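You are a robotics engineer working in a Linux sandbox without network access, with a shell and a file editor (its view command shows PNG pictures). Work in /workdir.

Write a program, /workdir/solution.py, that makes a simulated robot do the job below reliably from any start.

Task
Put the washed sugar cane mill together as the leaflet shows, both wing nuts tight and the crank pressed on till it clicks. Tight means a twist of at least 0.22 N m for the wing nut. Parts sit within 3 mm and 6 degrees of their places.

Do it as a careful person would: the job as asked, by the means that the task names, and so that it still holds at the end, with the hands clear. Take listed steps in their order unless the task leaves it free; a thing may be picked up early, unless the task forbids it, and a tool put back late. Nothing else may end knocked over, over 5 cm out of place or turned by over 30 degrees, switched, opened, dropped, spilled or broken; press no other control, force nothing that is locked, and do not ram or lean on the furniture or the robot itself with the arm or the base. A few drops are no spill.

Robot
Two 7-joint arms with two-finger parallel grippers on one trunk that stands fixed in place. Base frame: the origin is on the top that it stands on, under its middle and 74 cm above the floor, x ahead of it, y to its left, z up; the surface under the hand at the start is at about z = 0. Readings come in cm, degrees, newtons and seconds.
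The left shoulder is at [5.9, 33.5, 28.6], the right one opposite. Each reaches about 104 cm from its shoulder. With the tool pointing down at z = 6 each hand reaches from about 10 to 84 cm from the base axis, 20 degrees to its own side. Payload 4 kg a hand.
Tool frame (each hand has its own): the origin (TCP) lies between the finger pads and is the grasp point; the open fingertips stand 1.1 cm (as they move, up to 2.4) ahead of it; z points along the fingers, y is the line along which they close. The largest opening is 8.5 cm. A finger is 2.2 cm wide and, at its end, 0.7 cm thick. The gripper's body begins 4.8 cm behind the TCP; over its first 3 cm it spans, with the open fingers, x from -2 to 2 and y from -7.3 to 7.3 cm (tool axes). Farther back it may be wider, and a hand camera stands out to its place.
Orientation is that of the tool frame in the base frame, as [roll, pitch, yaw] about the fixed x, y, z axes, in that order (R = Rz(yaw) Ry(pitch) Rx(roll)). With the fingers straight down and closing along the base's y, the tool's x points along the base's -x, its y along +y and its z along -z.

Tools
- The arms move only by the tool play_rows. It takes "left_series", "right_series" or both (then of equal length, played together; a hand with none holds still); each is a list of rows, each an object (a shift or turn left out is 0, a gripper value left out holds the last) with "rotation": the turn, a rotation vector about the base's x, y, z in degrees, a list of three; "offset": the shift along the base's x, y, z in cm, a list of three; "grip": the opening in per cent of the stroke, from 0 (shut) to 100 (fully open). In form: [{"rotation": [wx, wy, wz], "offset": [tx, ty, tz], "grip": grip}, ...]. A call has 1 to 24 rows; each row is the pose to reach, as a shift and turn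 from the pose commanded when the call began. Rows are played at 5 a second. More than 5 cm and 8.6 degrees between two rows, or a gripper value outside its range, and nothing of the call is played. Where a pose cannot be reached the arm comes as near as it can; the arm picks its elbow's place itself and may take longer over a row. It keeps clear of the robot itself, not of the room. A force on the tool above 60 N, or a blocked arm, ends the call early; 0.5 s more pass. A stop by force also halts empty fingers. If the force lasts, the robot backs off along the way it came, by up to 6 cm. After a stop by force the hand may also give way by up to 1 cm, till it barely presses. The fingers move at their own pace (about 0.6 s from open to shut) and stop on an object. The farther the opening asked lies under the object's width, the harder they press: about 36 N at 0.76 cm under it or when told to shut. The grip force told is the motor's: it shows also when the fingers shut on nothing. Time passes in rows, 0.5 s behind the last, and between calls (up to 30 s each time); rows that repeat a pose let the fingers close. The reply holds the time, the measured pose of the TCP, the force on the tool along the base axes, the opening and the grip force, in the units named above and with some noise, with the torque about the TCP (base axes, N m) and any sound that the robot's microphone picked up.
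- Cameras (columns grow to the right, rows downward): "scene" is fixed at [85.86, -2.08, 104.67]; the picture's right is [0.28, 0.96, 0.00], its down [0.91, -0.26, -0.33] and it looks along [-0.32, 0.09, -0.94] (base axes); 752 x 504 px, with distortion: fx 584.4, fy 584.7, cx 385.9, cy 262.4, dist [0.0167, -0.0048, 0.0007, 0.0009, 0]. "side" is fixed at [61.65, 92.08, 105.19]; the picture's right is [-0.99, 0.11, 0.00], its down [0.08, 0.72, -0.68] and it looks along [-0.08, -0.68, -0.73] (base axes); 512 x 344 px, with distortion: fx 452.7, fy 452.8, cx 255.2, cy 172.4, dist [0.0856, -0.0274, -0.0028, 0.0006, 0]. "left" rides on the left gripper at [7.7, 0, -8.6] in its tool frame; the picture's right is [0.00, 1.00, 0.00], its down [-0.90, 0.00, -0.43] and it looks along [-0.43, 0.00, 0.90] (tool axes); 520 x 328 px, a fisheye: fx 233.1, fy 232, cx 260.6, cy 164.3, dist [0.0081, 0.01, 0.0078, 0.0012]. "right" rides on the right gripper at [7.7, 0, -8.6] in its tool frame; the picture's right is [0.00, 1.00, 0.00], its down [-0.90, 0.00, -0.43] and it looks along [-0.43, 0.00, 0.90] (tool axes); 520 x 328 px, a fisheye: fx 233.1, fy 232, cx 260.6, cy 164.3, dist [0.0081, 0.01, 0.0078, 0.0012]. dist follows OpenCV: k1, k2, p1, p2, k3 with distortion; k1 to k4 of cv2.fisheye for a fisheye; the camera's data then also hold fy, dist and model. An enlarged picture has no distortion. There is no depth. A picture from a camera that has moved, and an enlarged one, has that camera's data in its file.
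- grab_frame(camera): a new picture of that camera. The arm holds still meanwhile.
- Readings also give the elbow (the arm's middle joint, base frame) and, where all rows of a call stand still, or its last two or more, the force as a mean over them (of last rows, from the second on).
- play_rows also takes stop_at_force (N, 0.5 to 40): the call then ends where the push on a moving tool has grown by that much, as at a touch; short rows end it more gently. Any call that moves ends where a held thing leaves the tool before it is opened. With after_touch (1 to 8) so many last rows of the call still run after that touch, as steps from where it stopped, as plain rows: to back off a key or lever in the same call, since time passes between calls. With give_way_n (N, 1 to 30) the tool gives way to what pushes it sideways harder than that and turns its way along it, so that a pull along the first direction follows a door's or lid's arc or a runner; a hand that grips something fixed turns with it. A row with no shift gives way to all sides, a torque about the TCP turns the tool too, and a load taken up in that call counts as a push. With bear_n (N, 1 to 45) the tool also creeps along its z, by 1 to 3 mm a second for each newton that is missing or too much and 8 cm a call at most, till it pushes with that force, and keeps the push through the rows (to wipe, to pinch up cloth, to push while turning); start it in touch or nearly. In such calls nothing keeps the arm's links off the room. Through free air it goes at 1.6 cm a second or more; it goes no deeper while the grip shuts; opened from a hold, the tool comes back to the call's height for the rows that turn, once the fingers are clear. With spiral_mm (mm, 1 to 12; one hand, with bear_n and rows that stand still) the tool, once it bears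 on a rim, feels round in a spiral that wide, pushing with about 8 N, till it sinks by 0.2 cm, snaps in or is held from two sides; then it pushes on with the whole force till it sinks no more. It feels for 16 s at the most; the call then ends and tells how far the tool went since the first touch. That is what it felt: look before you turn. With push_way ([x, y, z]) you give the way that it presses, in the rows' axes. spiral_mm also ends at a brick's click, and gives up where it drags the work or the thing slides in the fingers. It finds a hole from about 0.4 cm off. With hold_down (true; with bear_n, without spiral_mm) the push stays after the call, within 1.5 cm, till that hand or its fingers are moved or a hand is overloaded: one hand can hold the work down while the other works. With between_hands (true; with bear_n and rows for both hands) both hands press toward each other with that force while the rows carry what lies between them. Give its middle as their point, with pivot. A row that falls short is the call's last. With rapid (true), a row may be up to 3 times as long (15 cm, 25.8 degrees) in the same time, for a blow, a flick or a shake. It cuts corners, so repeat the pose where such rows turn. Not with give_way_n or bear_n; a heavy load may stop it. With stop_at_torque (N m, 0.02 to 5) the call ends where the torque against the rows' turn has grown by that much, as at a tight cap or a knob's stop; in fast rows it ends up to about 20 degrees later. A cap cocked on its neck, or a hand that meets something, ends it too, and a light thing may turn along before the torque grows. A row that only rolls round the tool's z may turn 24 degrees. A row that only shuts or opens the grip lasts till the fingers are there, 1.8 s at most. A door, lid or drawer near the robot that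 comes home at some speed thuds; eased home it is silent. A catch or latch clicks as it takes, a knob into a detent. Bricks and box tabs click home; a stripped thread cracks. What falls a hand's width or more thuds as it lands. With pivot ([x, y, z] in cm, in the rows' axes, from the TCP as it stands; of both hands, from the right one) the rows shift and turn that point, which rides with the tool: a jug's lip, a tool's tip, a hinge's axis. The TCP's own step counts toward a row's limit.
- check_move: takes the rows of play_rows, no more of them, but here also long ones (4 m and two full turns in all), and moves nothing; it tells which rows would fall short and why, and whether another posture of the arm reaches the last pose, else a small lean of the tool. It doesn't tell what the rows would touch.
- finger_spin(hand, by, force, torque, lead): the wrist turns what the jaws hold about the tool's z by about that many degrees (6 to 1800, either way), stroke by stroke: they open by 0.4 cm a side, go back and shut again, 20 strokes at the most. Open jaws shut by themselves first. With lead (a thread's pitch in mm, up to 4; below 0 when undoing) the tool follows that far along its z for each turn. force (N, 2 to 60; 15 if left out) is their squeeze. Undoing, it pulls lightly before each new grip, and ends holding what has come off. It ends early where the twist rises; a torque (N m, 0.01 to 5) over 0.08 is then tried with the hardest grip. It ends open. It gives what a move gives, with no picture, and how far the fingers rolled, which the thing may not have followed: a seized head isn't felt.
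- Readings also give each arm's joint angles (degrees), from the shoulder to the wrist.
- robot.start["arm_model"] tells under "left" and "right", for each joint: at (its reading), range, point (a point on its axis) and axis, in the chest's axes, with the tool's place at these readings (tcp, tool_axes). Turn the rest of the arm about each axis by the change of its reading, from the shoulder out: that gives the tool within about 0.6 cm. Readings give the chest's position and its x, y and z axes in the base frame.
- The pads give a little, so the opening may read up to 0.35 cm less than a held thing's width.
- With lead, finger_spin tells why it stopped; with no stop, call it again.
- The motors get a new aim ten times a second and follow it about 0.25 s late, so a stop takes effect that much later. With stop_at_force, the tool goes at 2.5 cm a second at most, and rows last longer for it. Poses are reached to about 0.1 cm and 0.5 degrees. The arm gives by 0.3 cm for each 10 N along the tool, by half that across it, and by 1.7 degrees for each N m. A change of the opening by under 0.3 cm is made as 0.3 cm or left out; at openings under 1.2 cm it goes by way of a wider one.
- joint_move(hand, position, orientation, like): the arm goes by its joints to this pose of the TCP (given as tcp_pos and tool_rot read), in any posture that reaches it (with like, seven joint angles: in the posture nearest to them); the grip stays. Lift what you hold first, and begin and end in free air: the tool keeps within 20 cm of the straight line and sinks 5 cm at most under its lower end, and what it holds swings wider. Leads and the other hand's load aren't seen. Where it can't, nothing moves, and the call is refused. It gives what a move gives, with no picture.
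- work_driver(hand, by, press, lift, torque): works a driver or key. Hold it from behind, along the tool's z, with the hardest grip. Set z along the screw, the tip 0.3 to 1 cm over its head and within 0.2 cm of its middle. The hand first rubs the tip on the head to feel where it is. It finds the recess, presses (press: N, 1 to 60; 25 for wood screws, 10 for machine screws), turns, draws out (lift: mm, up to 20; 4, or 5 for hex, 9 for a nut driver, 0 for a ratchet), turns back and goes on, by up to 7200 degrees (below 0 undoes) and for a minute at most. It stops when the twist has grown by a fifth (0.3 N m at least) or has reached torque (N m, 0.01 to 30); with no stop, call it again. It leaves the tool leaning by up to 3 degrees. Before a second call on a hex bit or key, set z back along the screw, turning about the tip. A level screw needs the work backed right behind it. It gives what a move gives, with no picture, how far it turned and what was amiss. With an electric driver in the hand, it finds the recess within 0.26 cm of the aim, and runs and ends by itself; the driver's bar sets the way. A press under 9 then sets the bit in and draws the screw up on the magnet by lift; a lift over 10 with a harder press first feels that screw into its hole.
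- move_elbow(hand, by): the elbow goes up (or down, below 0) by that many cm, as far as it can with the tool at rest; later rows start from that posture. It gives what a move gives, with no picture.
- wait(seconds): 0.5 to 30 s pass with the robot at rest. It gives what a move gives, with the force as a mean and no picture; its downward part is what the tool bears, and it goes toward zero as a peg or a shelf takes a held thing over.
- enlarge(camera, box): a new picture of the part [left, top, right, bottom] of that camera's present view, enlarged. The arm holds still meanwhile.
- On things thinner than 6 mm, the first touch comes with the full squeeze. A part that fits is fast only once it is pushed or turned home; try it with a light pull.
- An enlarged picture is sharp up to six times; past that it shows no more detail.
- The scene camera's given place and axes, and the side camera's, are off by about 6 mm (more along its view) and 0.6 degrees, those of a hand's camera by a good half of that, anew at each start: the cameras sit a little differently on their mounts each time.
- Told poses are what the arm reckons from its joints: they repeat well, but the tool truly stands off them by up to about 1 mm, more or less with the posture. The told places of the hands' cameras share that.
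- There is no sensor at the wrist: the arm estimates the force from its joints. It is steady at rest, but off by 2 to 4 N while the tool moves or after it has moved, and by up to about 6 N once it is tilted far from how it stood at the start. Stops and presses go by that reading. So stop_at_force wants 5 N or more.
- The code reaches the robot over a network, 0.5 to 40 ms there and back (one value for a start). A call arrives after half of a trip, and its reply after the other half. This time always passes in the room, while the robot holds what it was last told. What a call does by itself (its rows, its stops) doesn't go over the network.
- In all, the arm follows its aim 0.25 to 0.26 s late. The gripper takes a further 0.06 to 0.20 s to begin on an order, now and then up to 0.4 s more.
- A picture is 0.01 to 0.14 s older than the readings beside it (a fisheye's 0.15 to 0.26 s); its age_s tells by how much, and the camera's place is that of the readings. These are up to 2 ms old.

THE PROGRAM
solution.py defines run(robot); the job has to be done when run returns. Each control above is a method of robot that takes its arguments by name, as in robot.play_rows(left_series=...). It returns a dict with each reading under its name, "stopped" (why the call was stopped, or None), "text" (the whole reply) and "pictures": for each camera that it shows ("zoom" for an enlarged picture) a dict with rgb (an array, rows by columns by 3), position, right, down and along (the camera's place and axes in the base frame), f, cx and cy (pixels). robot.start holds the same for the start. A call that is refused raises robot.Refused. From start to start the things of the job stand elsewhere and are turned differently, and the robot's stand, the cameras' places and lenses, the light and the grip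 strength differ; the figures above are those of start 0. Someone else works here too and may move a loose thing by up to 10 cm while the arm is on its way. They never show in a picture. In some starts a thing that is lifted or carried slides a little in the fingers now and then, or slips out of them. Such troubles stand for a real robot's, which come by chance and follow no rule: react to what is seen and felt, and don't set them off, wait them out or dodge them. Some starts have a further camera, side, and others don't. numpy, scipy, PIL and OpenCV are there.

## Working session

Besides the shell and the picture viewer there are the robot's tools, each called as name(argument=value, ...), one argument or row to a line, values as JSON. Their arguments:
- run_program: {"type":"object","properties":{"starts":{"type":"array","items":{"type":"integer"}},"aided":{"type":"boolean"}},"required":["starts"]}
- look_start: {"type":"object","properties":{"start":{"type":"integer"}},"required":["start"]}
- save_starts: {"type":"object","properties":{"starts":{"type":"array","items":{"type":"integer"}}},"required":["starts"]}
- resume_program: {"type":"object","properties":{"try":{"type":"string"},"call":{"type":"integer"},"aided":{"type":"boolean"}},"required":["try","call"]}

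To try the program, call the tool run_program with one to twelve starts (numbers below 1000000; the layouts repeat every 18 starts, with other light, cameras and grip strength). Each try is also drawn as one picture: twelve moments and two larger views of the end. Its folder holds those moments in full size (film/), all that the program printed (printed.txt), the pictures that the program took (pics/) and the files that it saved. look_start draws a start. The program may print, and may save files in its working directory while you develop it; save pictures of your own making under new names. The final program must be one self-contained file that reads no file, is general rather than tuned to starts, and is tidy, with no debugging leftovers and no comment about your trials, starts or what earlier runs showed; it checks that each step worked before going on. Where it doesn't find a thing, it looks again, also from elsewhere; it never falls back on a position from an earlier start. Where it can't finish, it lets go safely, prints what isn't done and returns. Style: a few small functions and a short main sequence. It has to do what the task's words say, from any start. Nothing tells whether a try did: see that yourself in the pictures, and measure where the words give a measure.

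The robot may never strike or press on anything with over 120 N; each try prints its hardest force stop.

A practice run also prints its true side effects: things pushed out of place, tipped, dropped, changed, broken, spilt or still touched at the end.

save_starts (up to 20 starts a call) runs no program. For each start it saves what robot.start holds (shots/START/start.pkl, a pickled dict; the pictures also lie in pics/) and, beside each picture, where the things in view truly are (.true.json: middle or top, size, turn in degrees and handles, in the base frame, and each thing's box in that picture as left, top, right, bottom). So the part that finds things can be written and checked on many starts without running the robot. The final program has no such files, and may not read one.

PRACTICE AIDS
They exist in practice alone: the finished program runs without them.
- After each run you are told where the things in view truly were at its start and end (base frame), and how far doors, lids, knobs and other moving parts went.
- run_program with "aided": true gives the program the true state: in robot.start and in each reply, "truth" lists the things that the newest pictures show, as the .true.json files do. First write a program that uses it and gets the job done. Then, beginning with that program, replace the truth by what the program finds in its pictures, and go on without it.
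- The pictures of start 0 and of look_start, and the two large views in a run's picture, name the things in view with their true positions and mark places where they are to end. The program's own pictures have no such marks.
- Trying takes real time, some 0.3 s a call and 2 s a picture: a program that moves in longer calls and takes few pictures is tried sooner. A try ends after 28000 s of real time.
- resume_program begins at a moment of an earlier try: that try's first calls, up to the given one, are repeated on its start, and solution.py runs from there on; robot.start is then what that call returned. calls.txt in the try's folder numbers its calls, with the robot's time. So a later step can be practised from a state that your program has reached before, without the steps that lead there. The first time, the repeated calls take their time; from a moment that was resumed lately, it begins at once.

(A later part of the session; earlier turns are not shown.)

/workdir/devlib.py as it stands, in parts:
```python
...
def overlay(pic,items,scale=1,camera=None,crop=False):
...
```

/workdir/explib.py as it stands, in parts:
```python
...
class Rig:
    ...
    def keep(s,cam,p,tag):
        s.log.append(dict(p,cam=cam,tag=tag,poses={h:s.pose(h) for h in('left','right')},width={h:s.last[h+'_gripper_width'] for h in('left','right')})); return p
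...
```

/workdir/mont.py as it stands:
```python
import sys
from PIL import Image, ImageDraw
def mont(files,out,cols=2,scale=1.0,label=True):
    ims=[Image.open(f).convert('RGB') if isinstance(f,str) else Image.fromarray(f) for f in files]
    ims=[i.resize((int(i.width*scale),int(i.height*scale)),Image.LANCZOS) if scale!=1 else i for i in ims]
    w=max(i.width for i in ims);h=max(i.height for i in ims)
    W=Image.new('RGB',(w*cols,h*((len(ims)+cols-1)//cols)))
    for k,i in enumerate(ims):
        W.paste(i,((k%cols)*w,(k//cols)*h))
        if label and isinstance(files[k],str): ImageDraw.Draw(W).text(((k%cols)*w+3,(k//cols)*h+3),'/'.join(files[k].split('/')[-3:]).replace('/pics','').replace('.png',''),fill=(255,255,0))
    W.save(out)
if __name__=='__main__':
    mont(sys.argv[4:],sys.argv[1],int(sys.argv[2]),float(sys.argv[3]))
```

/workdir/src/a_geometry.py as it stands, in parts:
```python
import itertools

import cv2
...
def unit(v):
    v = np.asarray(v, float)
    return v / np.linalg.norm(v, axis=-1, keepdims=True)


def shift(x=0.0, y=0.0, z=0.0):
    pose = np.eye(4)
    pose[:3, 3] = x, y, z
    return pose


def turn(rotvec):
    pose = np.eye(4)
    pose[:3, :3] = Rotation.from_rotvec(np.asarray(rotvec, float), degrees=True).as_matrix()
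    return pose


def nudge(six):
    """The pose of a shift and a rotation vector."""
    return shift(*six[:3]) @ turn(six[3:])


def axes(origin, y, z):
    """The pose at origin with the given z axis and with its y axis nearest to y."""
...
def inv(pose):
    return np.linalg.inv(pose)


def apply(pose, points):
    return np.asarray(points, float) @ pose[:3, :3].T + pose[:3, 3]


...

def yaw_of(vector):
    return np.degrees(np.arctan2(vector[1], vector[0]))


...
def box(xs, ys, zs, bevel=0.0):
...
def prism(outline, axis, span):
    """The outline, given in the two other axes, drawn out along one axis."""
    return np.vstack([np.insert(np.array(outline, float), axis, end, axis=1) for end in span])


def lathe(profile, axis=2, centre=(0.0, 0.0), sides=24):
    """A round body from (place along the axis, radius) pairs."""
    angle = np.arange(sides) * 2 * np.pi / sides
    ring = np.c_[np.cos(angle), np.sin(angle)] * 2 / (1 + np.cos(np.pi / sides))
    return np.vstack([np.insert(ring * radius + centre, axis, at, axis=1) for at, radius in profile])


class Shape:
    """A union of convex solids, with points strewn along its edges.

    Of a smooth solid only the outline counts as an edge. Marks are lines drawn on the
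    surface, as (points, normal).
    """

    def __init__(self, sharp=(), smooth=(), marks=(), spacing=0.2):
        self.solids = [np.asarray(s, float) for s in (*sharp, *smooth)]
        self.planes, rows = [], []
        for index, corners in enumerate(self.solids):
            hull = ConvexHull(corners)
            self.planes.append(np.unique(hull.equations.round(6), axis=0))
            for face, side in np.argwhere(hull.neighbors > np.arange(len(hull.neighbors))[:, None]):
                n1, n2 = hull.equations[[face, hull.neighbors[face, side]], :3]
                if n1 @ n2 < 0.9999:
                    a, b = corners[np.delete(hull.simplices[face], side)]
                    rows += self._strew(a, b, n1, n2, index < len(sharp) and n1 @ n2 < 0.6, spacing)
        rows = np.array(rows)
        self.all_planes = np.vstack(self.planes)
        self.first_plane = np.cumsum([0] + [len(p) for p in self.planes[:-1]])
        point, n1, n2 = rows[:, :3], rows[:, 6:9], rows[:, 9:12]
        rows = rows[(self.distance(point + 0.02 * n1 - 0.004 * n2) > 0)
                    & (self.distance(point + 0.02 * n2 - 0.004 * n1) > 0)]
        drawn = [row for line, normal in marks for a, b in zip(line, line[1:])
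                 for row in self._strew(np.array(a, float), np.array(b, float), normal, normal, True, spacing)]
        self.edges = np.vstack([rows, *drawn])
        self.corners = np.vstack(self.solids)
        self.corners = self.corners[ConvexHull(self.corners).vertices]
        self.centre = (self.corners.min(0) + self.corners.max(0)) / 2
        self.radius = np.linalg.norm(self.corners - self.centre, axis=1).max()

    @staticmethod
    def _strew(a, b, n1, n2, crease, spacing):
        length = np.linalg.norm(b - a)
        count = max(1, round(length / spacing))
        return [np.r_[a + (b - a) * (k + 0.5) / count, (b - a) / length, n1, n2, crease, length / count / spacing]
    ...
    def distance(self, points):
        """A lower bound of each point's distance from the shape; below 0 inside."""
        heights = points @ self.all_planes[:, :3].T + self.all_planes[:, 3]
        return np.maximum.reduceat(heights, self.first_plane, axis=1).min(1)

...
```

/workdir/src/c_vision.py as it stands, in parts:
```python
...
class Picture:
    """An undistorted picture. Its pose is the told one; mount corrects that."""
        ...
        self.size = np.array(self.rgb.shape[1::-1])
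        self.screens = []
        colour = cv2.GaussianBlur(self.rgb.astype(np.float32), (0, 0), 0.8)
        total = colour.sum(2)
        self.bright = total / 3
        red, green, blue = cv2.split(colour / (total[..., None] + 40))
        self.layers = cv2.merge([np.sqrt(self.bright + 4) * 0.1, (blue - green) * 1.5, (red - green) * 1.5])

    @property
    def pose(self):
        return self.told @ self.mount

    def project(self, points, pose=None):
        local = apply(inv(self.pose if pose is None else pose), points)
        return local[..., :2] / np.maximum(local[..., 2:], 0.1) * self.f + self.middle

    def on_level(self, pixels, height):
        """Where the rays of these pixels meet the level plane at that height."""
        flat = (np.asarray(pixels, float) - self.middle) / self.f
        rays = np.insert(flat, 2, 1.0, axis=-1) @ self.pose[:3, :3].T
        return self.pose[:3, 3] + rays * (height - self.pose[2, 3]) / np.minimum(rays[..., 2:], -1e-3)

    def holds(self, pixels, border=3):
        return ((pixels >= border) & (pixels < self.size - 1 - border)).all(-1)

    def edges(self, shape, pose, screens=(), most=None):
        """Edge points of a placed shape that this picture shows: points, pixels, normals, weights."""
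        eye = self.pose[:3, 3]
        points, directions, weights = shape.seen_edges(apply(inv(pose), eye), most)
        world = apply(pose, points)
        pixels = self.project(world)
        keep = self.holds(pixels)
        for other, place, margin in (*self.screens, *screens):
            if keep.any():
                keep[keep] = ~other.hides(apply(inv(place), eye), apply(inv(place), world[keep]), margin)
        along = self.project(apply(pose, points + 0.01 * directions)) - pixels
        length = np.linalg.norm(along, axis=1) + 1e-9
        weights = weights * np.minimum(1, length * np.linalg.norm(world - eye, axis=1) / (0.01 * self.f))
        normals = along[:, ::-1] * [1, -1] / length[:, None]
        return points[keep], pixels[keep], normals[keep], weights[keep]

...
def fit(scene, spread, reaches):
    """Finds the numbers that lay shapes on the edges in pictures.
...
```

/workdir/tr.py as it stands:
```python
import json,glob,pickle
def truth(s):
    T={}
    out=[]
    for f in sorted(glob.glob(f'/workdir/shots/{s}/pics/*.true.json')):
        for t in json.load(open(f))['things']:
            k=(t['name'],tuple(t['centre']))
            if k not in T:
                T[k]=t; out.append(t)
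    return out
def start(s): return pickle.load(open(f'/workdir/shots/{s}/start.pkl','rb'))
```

View /tmp/a.png

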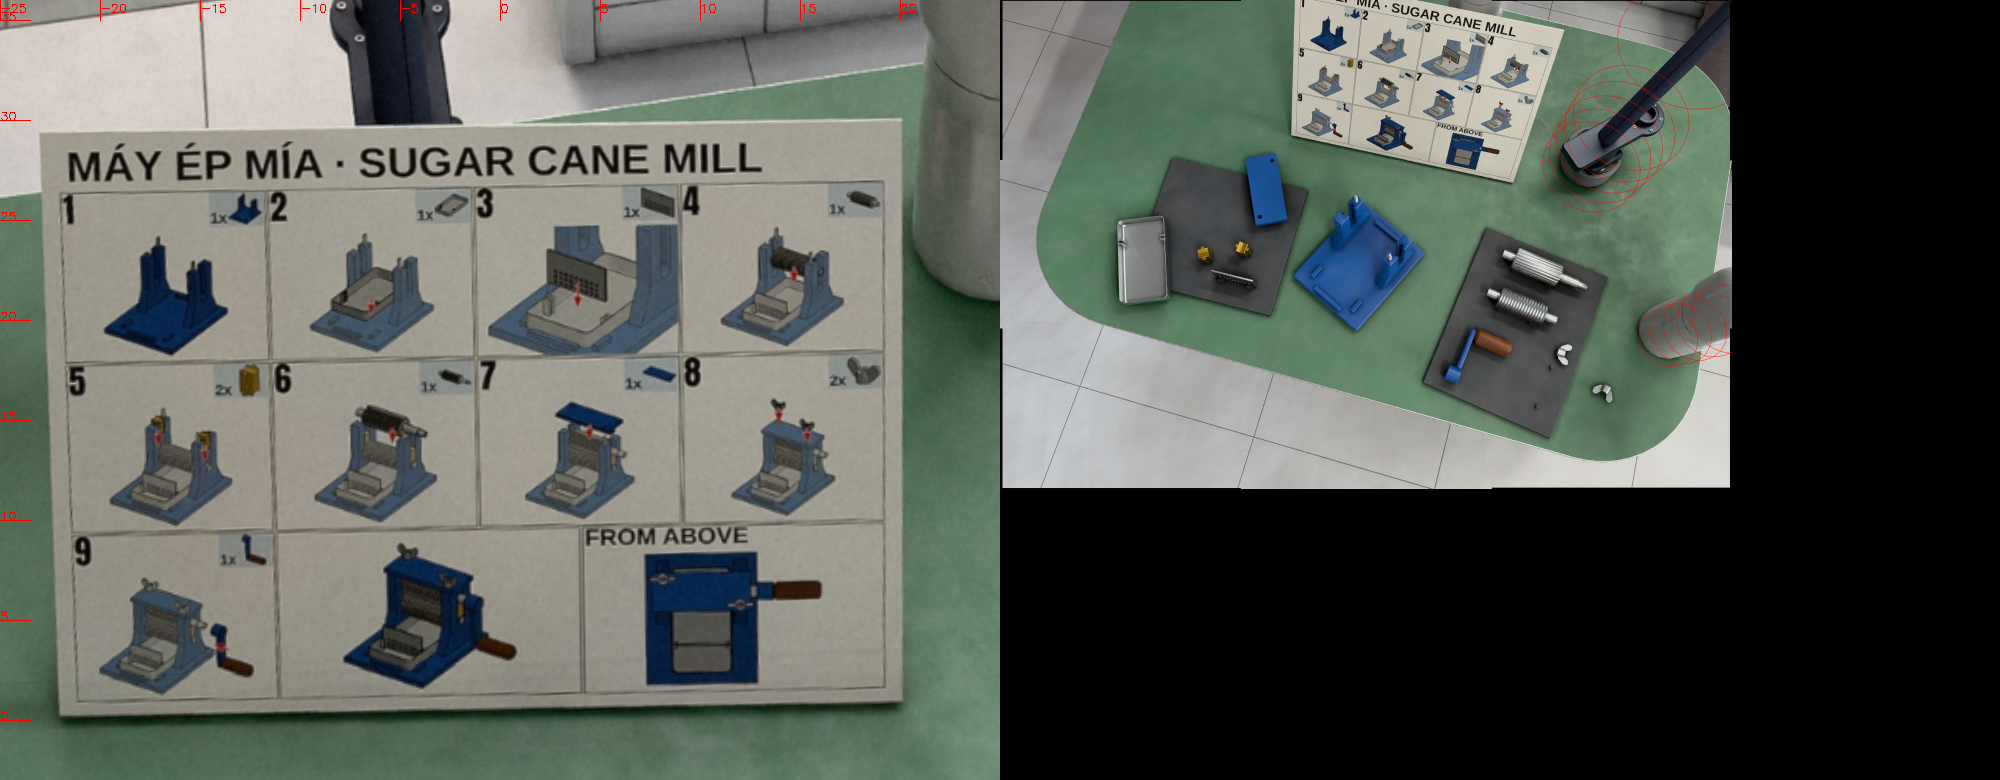

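```bash
cd /workdir; python3 - <<'EOF'
s=open('src/a_geometry.py').read()
s=s.replace("import itertools\n","import functools\nimport itertools\n")
s=s.replace('''        self.corners = np.vstack(self.solids)
        self.corners = self.corners[ConvexHull(self.corners).vertices]
        self.centre = (self.corners.min(0) + self.corners.max(0)) / 2
''','''        self.corners = np.vstack(self.solids)
        self.corners = self.corners[ConvexHull(self.corners).vertices]
        self.skin = np.vstack([self.edges[:, :3], self.corners])
        self.skin = self.skin[np.unique((self.skin / min(spacing, 0.3)).round(), axis=0, return_index=True)[1]]
        self.skin = np.vstack([self.skin, self.corners])
        self.inner = np.vstack([(s[::len(s) // 8 + 1] + s.mean(0)) / 2 for s in self.solids])
        self.low, self.high = self.corners.min(0), self.corners.max(0)
        self.centre = (self.low + self.high) / 2
''')
s=s.replace('''def yaw_of(vector):
    return np.degrees(np.arctan2(vector[1], vector[0]))
''','''def tilt_of(a, b):
    """The angle between two directions."""
    return np.degrees(np.arccos(np.clip(unit(a) @ unit(b), -1, 1)))
''')
s=s.replace('''class Shape:''','''def rounded(half_x, half_y, radius):
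    """The outline of a rectangle with round corners."""
    return np.array([(np.sign(np.cos(middle)) * (half_x - radius) + radius * np.cos(middle + more),
                      np.sign(np.sin(middle)) * (half_y - radius) + radius * np.sin(middle + more))
                     for middle in np.radians([45, 135, 225, 315]) for more in np.radians([-45, -15, 15, 45])])


def circle(centre, radius, axis):
    ring = lathe([(centre[axis], radius)], axis, np.delete(centre, axis), 12)
    return np.vstack([ring, ring[:1]])


class Shape:''')
s+='''

def clearance(these, those, enough=3.0):
    """The least distance between two lists of (shape, pose), but no more than enough."""
    least = enough
    for (a, pose_a), (b, pose_b) in itertools.product(these, those):
        if np.linalg.norm(apply(pose_a, a.centre) - apply(pose_b, b.centre)) < a.radius + b.radius + least:
            step = inv(pose_b) @ pose_a
            for one, other, place in ((a, b, step), (b, a, inv(step))):
                points = apply(place, one.skin)
                points = points[((points > other.low - least) & (points < other.high + least)).all(1)]
                least = min(least, other.distance(points).min()) if len(points) else least
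    return least


def lowest(shape, pose):
    return apply(pose, shape.corners)[:, 2].min()
'''
open('src/a_geometry.py','w').write(s)
EOF
cat > src/b_shapes.py <<'EOF'
# ---------------------------------------------------------------- the shapes of the things

SIDES = (-1, 1)
AXIS_Y = 3.77
POST_X = 5.21
STUDS = [(side * POST_X, AXIS_Y - side * 1.91) for side in SIDES]
BOARD_TOP = 0.8


def frame_shape():
    """The origin is under the middle of the base; x runs along the rollers and y to the back."""
    sharp, smooth = [], [box((-7.5, 7.5), (-9.25, 9.25), (0.3, 1.3), 0.22)]
    for side, stud in zip(SIDES, STUDS):
        post = (side * 4.32, side * 6.1)
        for half in SIDES:
            def y(*offsets):
                return [AXIS_Y + half * offset for offset in offsets]
            smooth.append(box(post, y(1.22, 2.8), (1.3, 13.0), 0.13))
            sharp += [box(side * POST_X + face * np.array([0.33, 0.89]), y(0.84, 1.36), (1.3, 13.0)) for face in SIDES]
            smooth.append(prism(list(zip(y(0.84, 0.73, 0.73, 0.84), (6.37, 5.95, 1.3, 1.3))), 0, post))
            smooth.append(prism(list(zip(y(0.73, 0.42, 0.42, 0.73), (5.95, 5.64, 1.3, 1.3))), 0, post))
            smooth.append(prism(list(zip(y(0.42, 0.0, 0.0, 0.42), (5.64, 5.53, 1.3, 1.3))), 0, post))
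        smooth.append(prism([(AXIS_Y + half * reach, z) for half in SIDES for reach, z in ((4.6, 1.25), (2.8, 5.3))],
                            0, post))
        smooth.append(lathe([(12.9, 0.3), (15.1, 0.3), (15.2, 0.2)], 2, stud, 16))
        smooth.append(box((-2.92, 2.92), (side * 8.1, side * 8.6), (1.2, 2.05), 0.08))
        smooth.append(box((side * 4.41, side * 4.91), (-7.2, -4.76), (1.2, 2.05), 0.08))
    return Shape(sharp, smooth, spacing=0.25)


def pan_shape():
    outer, inner = rounded(4.1, 7.5, 0.83), rounded(4.0, 7.4, 0.73)
    walls = [prism([outer[k - 1], outer[k], inner[k], inner[k - 1]], 2, (0.4, 2.2)) for k in range(len(outer))]
    ribs = [box((side * 3.35, side * 4.05), (-3.5 + half * 0.21, -3.5 + half * 0.49), (0.3, 2.2))
            for side in SIDES for half in SIDES]
    floor = np.vstack([prism(outer, 2, (0.41,)), prism(rounded(3.75, 7.15, 0.5), 2, (0.0,))])
    return Shape(walls + ribs, [floor], spacing=0.2)


def sieve_shape():
    return Shape([box((-3.7, 3.7), (-0.15, 0.15), (0.0, 4.2))], spacing=0.1)


def roller_shape(radius, *shaft):
    return Shape([], [lathe([(-4.08, radius), (4.08, radius)], 0), *(lathe(piece, 0) for piece in shaft)], spacing=0.2)


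def block_shape():
    across = np.linspace(-1, 1, 7)
    hollow = list(zip(across * 0.61, 1.6 - 0.27 * (1 - across ** 2)))
    slices = [prism([(y, end * z) for y, z in pair for end in SIDES], 0, (-0.9, 0.9)) for pair in zip(hollow, hollow[1:])]
    cheeks = [box((-0.9, 0.9), (side * 0.61, side * 0.8), (-1.6, 1.6)) for side in SIDES]
    ribs = [box((-0.28, 0.28), (side * 0.7, side * 1.19), (-1.6, 1.6)) for side in SIDES]
    return Shape(slices + cheeks + ribs, spacing=0.08)


def plate_shape():
    lugs = [box((side * 4.4, side * 6.0), (-0.75, 0.75), (-1.3, 0.1)) for side in SIDES]
    holes = [(circle((x, y - AXIS_Y, 1.0), 0.4, 2), Z) for x, y in STUDS]
    return Shape([box((-6.6, 6.6), (-2.8, 2.8), (0.0, 1.0)), *lugs], marks=holes, spacing=0.2)


def nut_shape():
    wing = [(0.55, 0.23), (1.11, 0.42), (1.79, 1.41), (1.8, 1.62), (1.74, 2.02), (1.61, 2.18), (1.43, 2.23),
            (0.94, 2.13), (0.5, 1.2)]
    wings = [prism([(side * x, z) for x, z in wing], 1, (-0.175, 0.175)) for side in SIDES]
    return Shape([lathe([(0.0, 0.76), (1.23, 0.76)]), *wings], spacing=0.06)


def crank_shape():
    """The origin is the mouth of the bore, x is its axis and the arm hangs along -z."""
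    hub = lathe([(0.0, 1.2), (0.1, 1.3), (2.13, 1.3), (2.23, 1.2)], 0)
    handle = lathe([(2.13, 0.75), (2.33, 1.05), (2.68, 1.3), (8.1, 1.3), (8.45, 1.1), (8.65, 0.75)], 0, (0.0, -7.5))
    return Shape([], [hub, box((1.2, 2.02), (-0.88, 0.88), (-8.33, 0.0), 0.25), handle], spacing=0.15)


def board_shape(half_x, half_y, pegs=()):
    pegs = [lathe([(0.7, 0.3), (1.6, 0.3)], 2, side * np.array(peg), 6) for peg in pegs for side in SIDES]
    return Shape([box((-half_x, half_x), (-half_y, half_y), (0.0, BOARD_TOP))], pegs, spacing=0.5)


def leaflet_shape():
    card = apply(shift(y=-9.65) @ turn(X * 65), box((-21, 21), (0, 29), (-0.3, 0)))
    return Shape([card], [box((-19, 19), (-9.3, 9.65), (0.0, 0.2))], spacing=0.7)


# ---------------------------------------------------------------- the shapes of the robot

HAND = Shape([prism([(-2.2, -5.0), (2.2, -5.0), (4.2, -8.3), (3.75, -10), (-3.75, -10), (-4.2, -8.3)], 0, (-2, 2)),
              lathe([(-9.8, 3.75), (-12.0, 3.8), (-14.0, 4.6), (-36.0, 4.8)], sides=12),
              box((-5.5, -2.0), (-2, 2), (-11.7, -7.7)),
              prism([(6.3, -9.4), (9.0, -8.2), (10.1, -10.5), (7.3, -11.9), (3.5, -13.0), (3.5, -11.5)], 1, (-1.4, 1.4)),
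              box((3.5, 8.3), (-4.6, 4.6), (-16.2, -13.9))], spacing=0.6)
LIMB = Shape([lathe([(-4.0, 6.0), (36.0, 6.0)], sides=8)], spacing=1.5)
COLUMN = Shape([lathe([(0.0, 5.0), (16.0, 5.0), (28.0, 6.5), (33.0, 5.0)], sides=10)], spacing=1.5)
MAST = Shape([box((-12, 5), (-4.5, 4.5), (0, 12)), lathe([(0.0, 3.5), (90.0, 3.5)], sides=8)], spacing=1.5)


def fingertip(width):
    """How far the fingertips stand ahead of the TCP at this opening."""
    return np.sqrt(5.75 ** 2 - (width / 2 - 0.57) ** 2) - 3.3


@functools.lru_cache(None)
def fingers_shape(width):
    half, tip = width / 2, fingertip(width)
    knuckle = np.array([5.5 + 0.7 * width / 8.5, -6.4 - 2.4 * width / 8.5])

    def link(a, b, half_x):
        return prism([end + (y, z) for end in map(np.array, (a, b)) for y, z in rounded(0.6, 0.6, 0.55)[::2]], 0,
                     (-half_x, half_x))

    finger = [box((-1.1, 1.1), (half, half + 0.7), (tip - 3.75, tip)),
              prism([(half + 0.6, tip - 0.4), (half + 1.3, tip - 1.5), (half + 1.3, tip - 4.2), (half + 0.6, tip - 4.2)],
                    0, (-0.75, 0.75)),
              link((half + 0.65, tip - 4.3), (1.32, -7.75), 1.95),
              link((half + 0.65, tip - 4.3), (half + 2.45, tip - 4.9), 1.35),
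              link((half + 2.45, tip - 4.9), knuckle, 1.35),
              link(knuckle, (3.0, -8.6), 1.35)]
    return Shape([solid * [1, side, 1] for solid in finger for side in SIDES], spacing=0.4)


def gripper(pose, width):
    """The hand at this pose and opening, as a list of (shape, pose)."""
    return [(fingers_shape(round(float(np.clip(width, 0, 8.5)), 1)), pose), (HAND, pose)]


# ---------------------------------------------------------------- the kinds of things

HALF_TURN = {axis: turn(vector * 180) for axis, vector in zip('xyz', (X, Y, Z))}


class Kind:
    """A kind of thing: its shape, its colours, the ways it rests and the turns that leave it the same."""

    def __init__(self, name, shape, colours, rests=((0, 0, 0),), same='', rolls=False):
        self.name, self.shape, self.colours, self.rolls = name, shape, colours.split(), rolls
        turned = [turn(rest) @ shift(*-shape.centre) for rest in rests]
        self.rests = [shift(z=-lowest(shape, pose)) @ pose for pose in turned]
        self.same = [np.eye(4)] + [HALF_TURN[axis] for axis in same]
        self.grips = []

    def middle(self, pose):
        return apply(pose, self.shape.centre)

    def upright(self, pose):
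        """The pose without the roll that a round thing doesn't show."""
        return axes(pose[:3, 3], np.cross(Z, pose[:3, 0]), np.cross(pose[:3, 0], np.cross(Z, pose[:3, 0]))) \
            if self.rolls else pose

    def gap(self, a, b):
        """Distance and angle between two poses of this kind."""
        return min((gap(self.upright(a) @ same, self.upright(b)) for same in self.same), key=lambda pair: pair[1])


FRAME = Kind('frame', frame_shape(), 'blue')
LEAFLET = Kind('leaflet', leaflet_shape(), 'light')
WIDE_BOARD = Kind('wide board', board_shape(13, 12), 'dark', same='z')
LONG_BOARD = Kind('long board', board_shape(11.5, 15, [(7.6, -4), (7.6, -11)]), 'dark', same='z')
PAN = Kind('juice pan', pan_shape(), 'light dark')
SIEVE = Kind('sieve', sieve_shape(), 'light dark', [(0, 0, 0), X * 90], 'z')
LOWER = Kind('lower roller', roller_shape(1.95, [(-6.3, 0.75), (6.3, 0.75)]), 'light dark', same='z', rolls=True)
DRIVE = Kind('drive roller', roller_shape(1.98, [(-6.3, 0.75), (7.38, 0.75)], [(7.3, 0.58), (8.9, 0.58), (9.08, 0.45)]),
             'light dark', rolls=True)
BLOCK = Kind('bearing block', block_shape(), 'warm', [(0, 0, 0), Y * 90, X * 90], 'xyz')
PLATE = Kind('top plate', plate_shape(), 'blue', same='z')
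NUT = Kind('wing nut', nut_shape(), 'light dark', [(0, 0, 0), X * 90], 'z')
CRANK = Kind('crank', crank_shape(), 'blue warm', [X * 90, X * -90, Y * -98])
EOF
python3 - <<'EOF'
s=open('/workdir/src/c_vision.py').read()
s=s.replace('''    @property
    def pose(self):''','''    @functools.cached_property
    def colours(self):
        """A mask for each class of colour."""
        red, green, blue = cv2.split(cv2.GaussianBlur(self.rgb.astype(np.float32), (0, 0), 1.2) + 6)
        masks = {'blue': blue > 1.25 * green, 'warm': (red > 1.55 * blue) & (red > green),
                 'green': (green > 1.03 * np.maximum(red, blue)) & (green ** 2 > 1.3 * red * blue)}
        grey = ~(masks['blue'] | masks['warm'] | masks['green'])
        level = np.median(self.bright[masks['green']]) if masks['green'].mean() > 0.02 else 100
        return {**masks, 'light': grey & (self.bright > level), 'dark': grey & (self.bright <= level)}

    @property
    def pose(self):''')
s=s.replace('''    def edges(self, shape, pose, screens=(), most=None):''','''    def covered(self, placed):
        """A mask of the pixels that these (shape, pose) cover."""
        mask = np.zeros(self.rgb.shape[:2], np.uint8)
        for shape, pose in placed:
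            for solid in shape.solids:
                ahead = apply(inv(self.pose) @ pose, solid)[:, 2] > 0.5
                if ahead.sum() > 2:
                    outline = self.project(apply(pose, solid[ahead])).clip(-1e4, 1e4).astype(np.int32)
                    cv2.fillConvexPoly(mask, cv2.convexHull(outline), 1)
        return mask

    def edges(self, shape, pose, screens=(), most=None):''')
s+='''

def moved(shape, pose, six):
    """The pose shifted along the base axes and turned about the middle of the shape."""
    middle = apply(pose, shape.centre)
    return shift(*middle) @ nudge(six) @ shift(*-middle) @ pose


def refine(pictures, shape, pose, spread, reaches):
    """The pose at which the shape best fits the pictures, and the share of its edges that they confirm."""
    numbers, share = fit(lambda six: [(p, p.pose, shape, moved(shape, pose, six)) for p in pictures], spread, reaches)
    return moved(shape, pose, numbers), share


# ---------------------------------------------------------------- searching pictures for shapes

def clue_maps(picture, colours, scale, taken):
    """Small maps of the picture: edges in eight directions, and the wanted colours."""
    def small(image):
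        return cv2.resize(image.astype(np.float32), None, fx=scale, fy=scale, interpolation=cv2.INTER_AREA)

    layers, free = small(picture.layers), small(1 - picture.covered(taken))
    dx, dy = (cv2.Sobel(layers, cv2.CV_32F, *order) / 4 for order in ((1, 0), (0, 1)))
    across = [np.linalg.norm(dx * np.cos(a) + dy * np.sin(a), axis=2) for a in np.arange(8, dtype=np.float32) * np.pi / 8]
    free_edges = cv2.erode(free, np.ones((3, 3)))
    maps = []
    for k in range(8):
        edge = np.clip((across[k] - 1.2 * across[k - 4] - 0.015) / 0.08, 0, 1) * free_edges
        edge = cv2.GaussianBlur(edge, (0, 0), 0.9)
        maps.append(edge - 0.6 * cv2.blur(edge, (13, 13)))
    return np.array([*maps, small(sum(picture.colours[name] for name in colours)) * free])


def search(picture, kind, spots, cell, taken, count=6):
    """Rough poses of a kind of thing resting within cell of the spots, the likeliest first."""
    shape = kind.shape
    grain = min(shape.radius / 18, 0.35)
    pixel = np.linalg.norm(picture.pose[:3, 3] - np.mean(spots, 0)) / picture.f
    scale = min(1.0, pixel / grain)
    half = int(cell / pixel * scale) + 1
    maps = np.pad(clue_maps(picture, kind.colours, scale, taken), ((0, 0), (2 * half + 1,) * 2, (2 * half + 1,) * 2))
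    windows = np.lib.stride_tricks.sliding_window_view(maps, (2 * half + 1,) * 2, (1, 2))

    def gather(layer, pixels):
        column, row = np.clip(((pixels + 0.5) * scale).astype(int) + half + 1, 0, np.array(windows.shape[2:0:-1]) - 1).T
        return windows[layer, row, column]

    hits = []
    for spot in spots:
        if gather(8, picture.project([spot])).sum() < 40:
            continue
        for rest, yaw in itertools.product(kind.rests, np.arange(0, 360, 180 * grain / shape.radius)):
            pose = shift(*spot) @ turn(Z * yaw) @ rest
            pixels, normals, weights = picture.edges(shape, pose, most=110, everywhere=True)[1:]
            direction = np.round(np.arctan2(normals[:, 1], normals[:, 0]) * 8 / np.pi).astype(int) % 8
            inner = picture.project(apply(pose, shape.inner[::len(shape.inner) // 16 + 1]))
            score = np.tensordot((weights / weights.sum()).astype(np.float32), gather(direction, pixels), 1)
            score *= np.minimum(gather(8, inner).mean(0), 0.75)
            peak = np.unravel_index(score.argmax(), score.shape)
            middle = kind.middle(pose)
            there = picture.on_level(picture.project(middle) + (np.array(peak[::-1]) - half) / scale, middle[2])
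            hits.append((score[peak], shift(*(there - middle)) @ pose))
    best = []
    for score, pose in sorted(hits, key=lambda hit: -hit[0])[:300]:
        if score > 0.03 and all(np.any(np.array(kind.gap(pose, other)) > (0.4 * shape.radius, 22)) for other in best):
            best.append(pose)
            if len(best) == count:
                break
    return best
'''
s=s.replace("screens=(), most=None):","most=None, everywhere=False):").replace('''        keep = self.holds(pixels)
        for other, place, margin in (*self.screens, *screens):
            if keep.any():''','''        keep = self.holds(pixels) | everywhere
        for other, place, margin in () if everywhere else self.screens:
            if keep.any() and not (other is shape and gap(place, pose)[0] < 0.6 * shape.radius):''')
s+='''

def mosaic(tiles):
    """One picture's data from enlarged parts of the same view."""
    f = tiles[0]['f']
    corners = np.array([(np.array(corner) - (tile['cx'], tile['cy'])) * f / tile['f']
                        for tile in tiles for corner in ((0, 0), tile['rgb'].shape[1::-1])])
    low = corners.min(0)
    width, height = (corners.max(0) - low).astype(int)
    rgb = np.zeros((height, width, 3), np.uint8)
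    for tile in tiles:
        k = f / tile['f']
        cv2.warpAffine(tile['rgb'], np.c_[k * np.eye(2), -k * np.array([tile['cx'], tile['cy']]) - low], (width, height),
                       rgb, cv2.INTER_LINEAR, cv2.BORDER_TRANSPARENT)
    return {**tiles[0], 'rgb': rgb, 'cx': -low[0], 'cy': -low[1]}


def table_outline(picture):
    """The outline of the green table top, as far as the picture shows it."""
    green = cv2.morphologyEx(picture.colours['green'].astype(np.uint8), cv2.MORPH_OPEN, np.ones((7, 7)))
    patches = cv2.findContours(green, cv2.RETR_EXTERNAL, cv2.CHAIN_APPROX_SIMPLE)[0]
    large = [patch for patch in patches if cv2.contourArea(patch) > 0.15 * max(map(cv2.contourArea, patches))]
    return picture.on_level(cv2.convexHull(np.vstack(large))[:, 0], 0.0)[:, :2].astype(np.float32)
'''
open('/workdir/src/c_vision.py','w').write(s)
EOF
cat > t_survey.py <<'EOF'
from devlib import *
import tr,sys,time
NAMES={'frame':'blue mill frame','leaflet':'cane mill leaflet','wide board':'wide dark parts board','long board':'long dark parts board','juice pan':'juice pan','sieve':'sieve plate','lower roller':'grooved lower roller','drive roller':'fluted drive roller','bearing block':'brass bearing block','top plate':'blue top plate','wing nut':'wing nut','crank':'mill crank'}
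def level(boards,p): return BOARD_TOP if any(k.shape.distance(apply(inv(b),[[p[0],p[1],.4]]))[0]<0 for k,b in boards) else 0.
ims=[]
for s in map(int,sys.argv[1:]):
    L=pickle.load(open(glob.glob(f'runs/00[89]_start{s}/log.pkl')[0],'rb')); T=tr.truth(s%18)
    P=Picture(mosaic(L[1:10]),np.eye(4)); table=table_outline(P)
    grid=[np.array([x,y,0.]) for x in range(14,100,16) for y in range(-64,70,16) if cv2.pointPolygonTest(table,(x,y),True)>-8]
    found=[]; boards=[]; print('start',s,len(grid))
    for kind in (FRAME,LEAFLET,LONG_BOARD,WIDE_BOARD,PAN,PLATE,CRANK,DRIVE,LOWER,BLOCK,BLOCK,NUT,NUT,SIEVE):
        t0=time.time()
        taken=[(k.shape,p) for k,p in found]
        H=search(P,kind,grid,10,taken+([(k.shape,p) for k,p in boards] if 'board' in kind.name else [])); t1=time.time()
        R=[]
        for h in H:
            m=kind.middle(h)
            if cv2.pointPolygonTest(table,(m[0],m[1]),True)<0: continue
            lv=level(boards,m) if 'board' not in kind.name else 0
            h=shift(*(P.on_level(P.project(m),m[2]+lv)-m))@h
            r=max(3,int(min(kind.shape.radius/18,.35)*2.5*P.f/np.linalg.norm(P.pose[:3,3]-m)))
            R.append(refine([P],kind.shape,h,[.7,.7,.2,2,2,5],[r,r,(r+3)//2,3,2]))
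        i=int(np.argmax([r[1] for r in R])); pose,share=R[i]
        (boards if 'board' in kind.name else found).append((kind,pose))
        if 'board' not in kind.name: P.screens.append((kind.shape,pose,0.1))
        m=kind.middle(pose); c=[t for t in T if t['name']==NAMES[kind.name]]
        t=min(c,key=lambda t:np.linalg.norm(m-t['centre'])) if c else dict(centre=m,yaw=0)
        e=np.linalg.norm((m-t['centre'])[:2])
        print(f"{'BAD' if e>2.5 else '   '} {kind.name:14s} err {e:.1f} dyaw {(np.degrees(np.arctan2(pose[1,0],pose[0,0]))-t['yaw']+180)%360-180:.0f} pick {i}",[round(float(r[1]),2) for r in R],f'{t1-t0:.1f}s {time.time()-t1:.1f}s')
    P.screens=[]
    ims.append(overlay(P,[(k.shape,p) for k,p in found+boards],1,None,True))
cv2.imwrite('/tmp/a.png',ims[0][...,::-1])
EOF
time python3 t_survey.py 18
```

```text
start 18 33
    frame          err 1.1 dyaw -1 pick 0 [0.84, 0.34, 0.53, 0.16, 0.23, 0.18] 1.6s 0.3s
BAD leaflet        err 9.5 dyaw -0 pick 2 [0.28, 0.25, 0.35] 2.0s 0.1s
    long board     err 1.0 dyaw -2 pick 0 [0.88, 0.45, 0.54, 0.51, 0.5, 0.62] 1.0s 0.1s
BAD wide board     err 12.5 dyaw 179 pick 3 [0.45, 0.32, 0.37, 0.45, 0.09, 0.37] 0.6s 0.1s
    juice pan      err 1.0 dyaw -1 pick 0 [0.72, 0.72, 0.49, 0.5, 0.46, 0.53] 0.8s 0.3s
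    top plate      err 1.2 dyaw 179 pick 0 [1.0, 0.43, 0.52, 0.26, 0.2, 0.18] 0.3s 0.1s
    crank          err 0.9 dyaw -91 pick 0 [0.98, 0.56, 0.38, 0.39, 0.3, 0.32] 0.9s 0.1s
    drive roller   err 1.2 dyaw -91 pick 0 [0.64, 0.33, 0.44, 0.29, 0.58, 0.34] 0.8s 0.1s
    lower roller   err 1.2 dyaw 89 pick 2 [0.4, 0.5, 0.61, 0.26, 0.38, 0.44] 0.6s 0.1s
    bearing block  err 1.0 dyaw -1 pick 0 [0.88, 0.85, 0.44, 0.5, 0.41, 0.52] 1.1s 0.2s
    bearing block  err 0.9 dyaw 179 pick 0 [0.85, 0.44, 0.5, 0.41, 0.52, 0.41] 0.7s 0.2s
    wing nut       err 1.0 dyaw -1 pick 0 [0.8, 0.79, 0.45, 0.47, 0.51, 0.53] 3.4s 0.1s
    wing nut       err 1.0 dyaw -0 pick 0 [0.8, 0.47, 0.53, 0.5, 0.6, 0.47] 5.2s 0.2sTraceback (most recent call last):
  File "/workdir/t_survey.py", line 23, in <module>
    i=int(np.argmax([r[1] for r in R])); pose,share=R[i]
          ~~~~~~~~~^^^^^^^^^^^^^^^^^^^
    return _wrapfunc(a, 'argmax', axis=axis, out=out, **kwds)
    return _wrapit(obj, method, *args, **kwds)
    result = getattr(arr, method)(*args, **kwds)
ValueError: attempt to get argmax of an empty sequence

real	0m24.825s
user	0m36.515s
sys	0m0.745s
```

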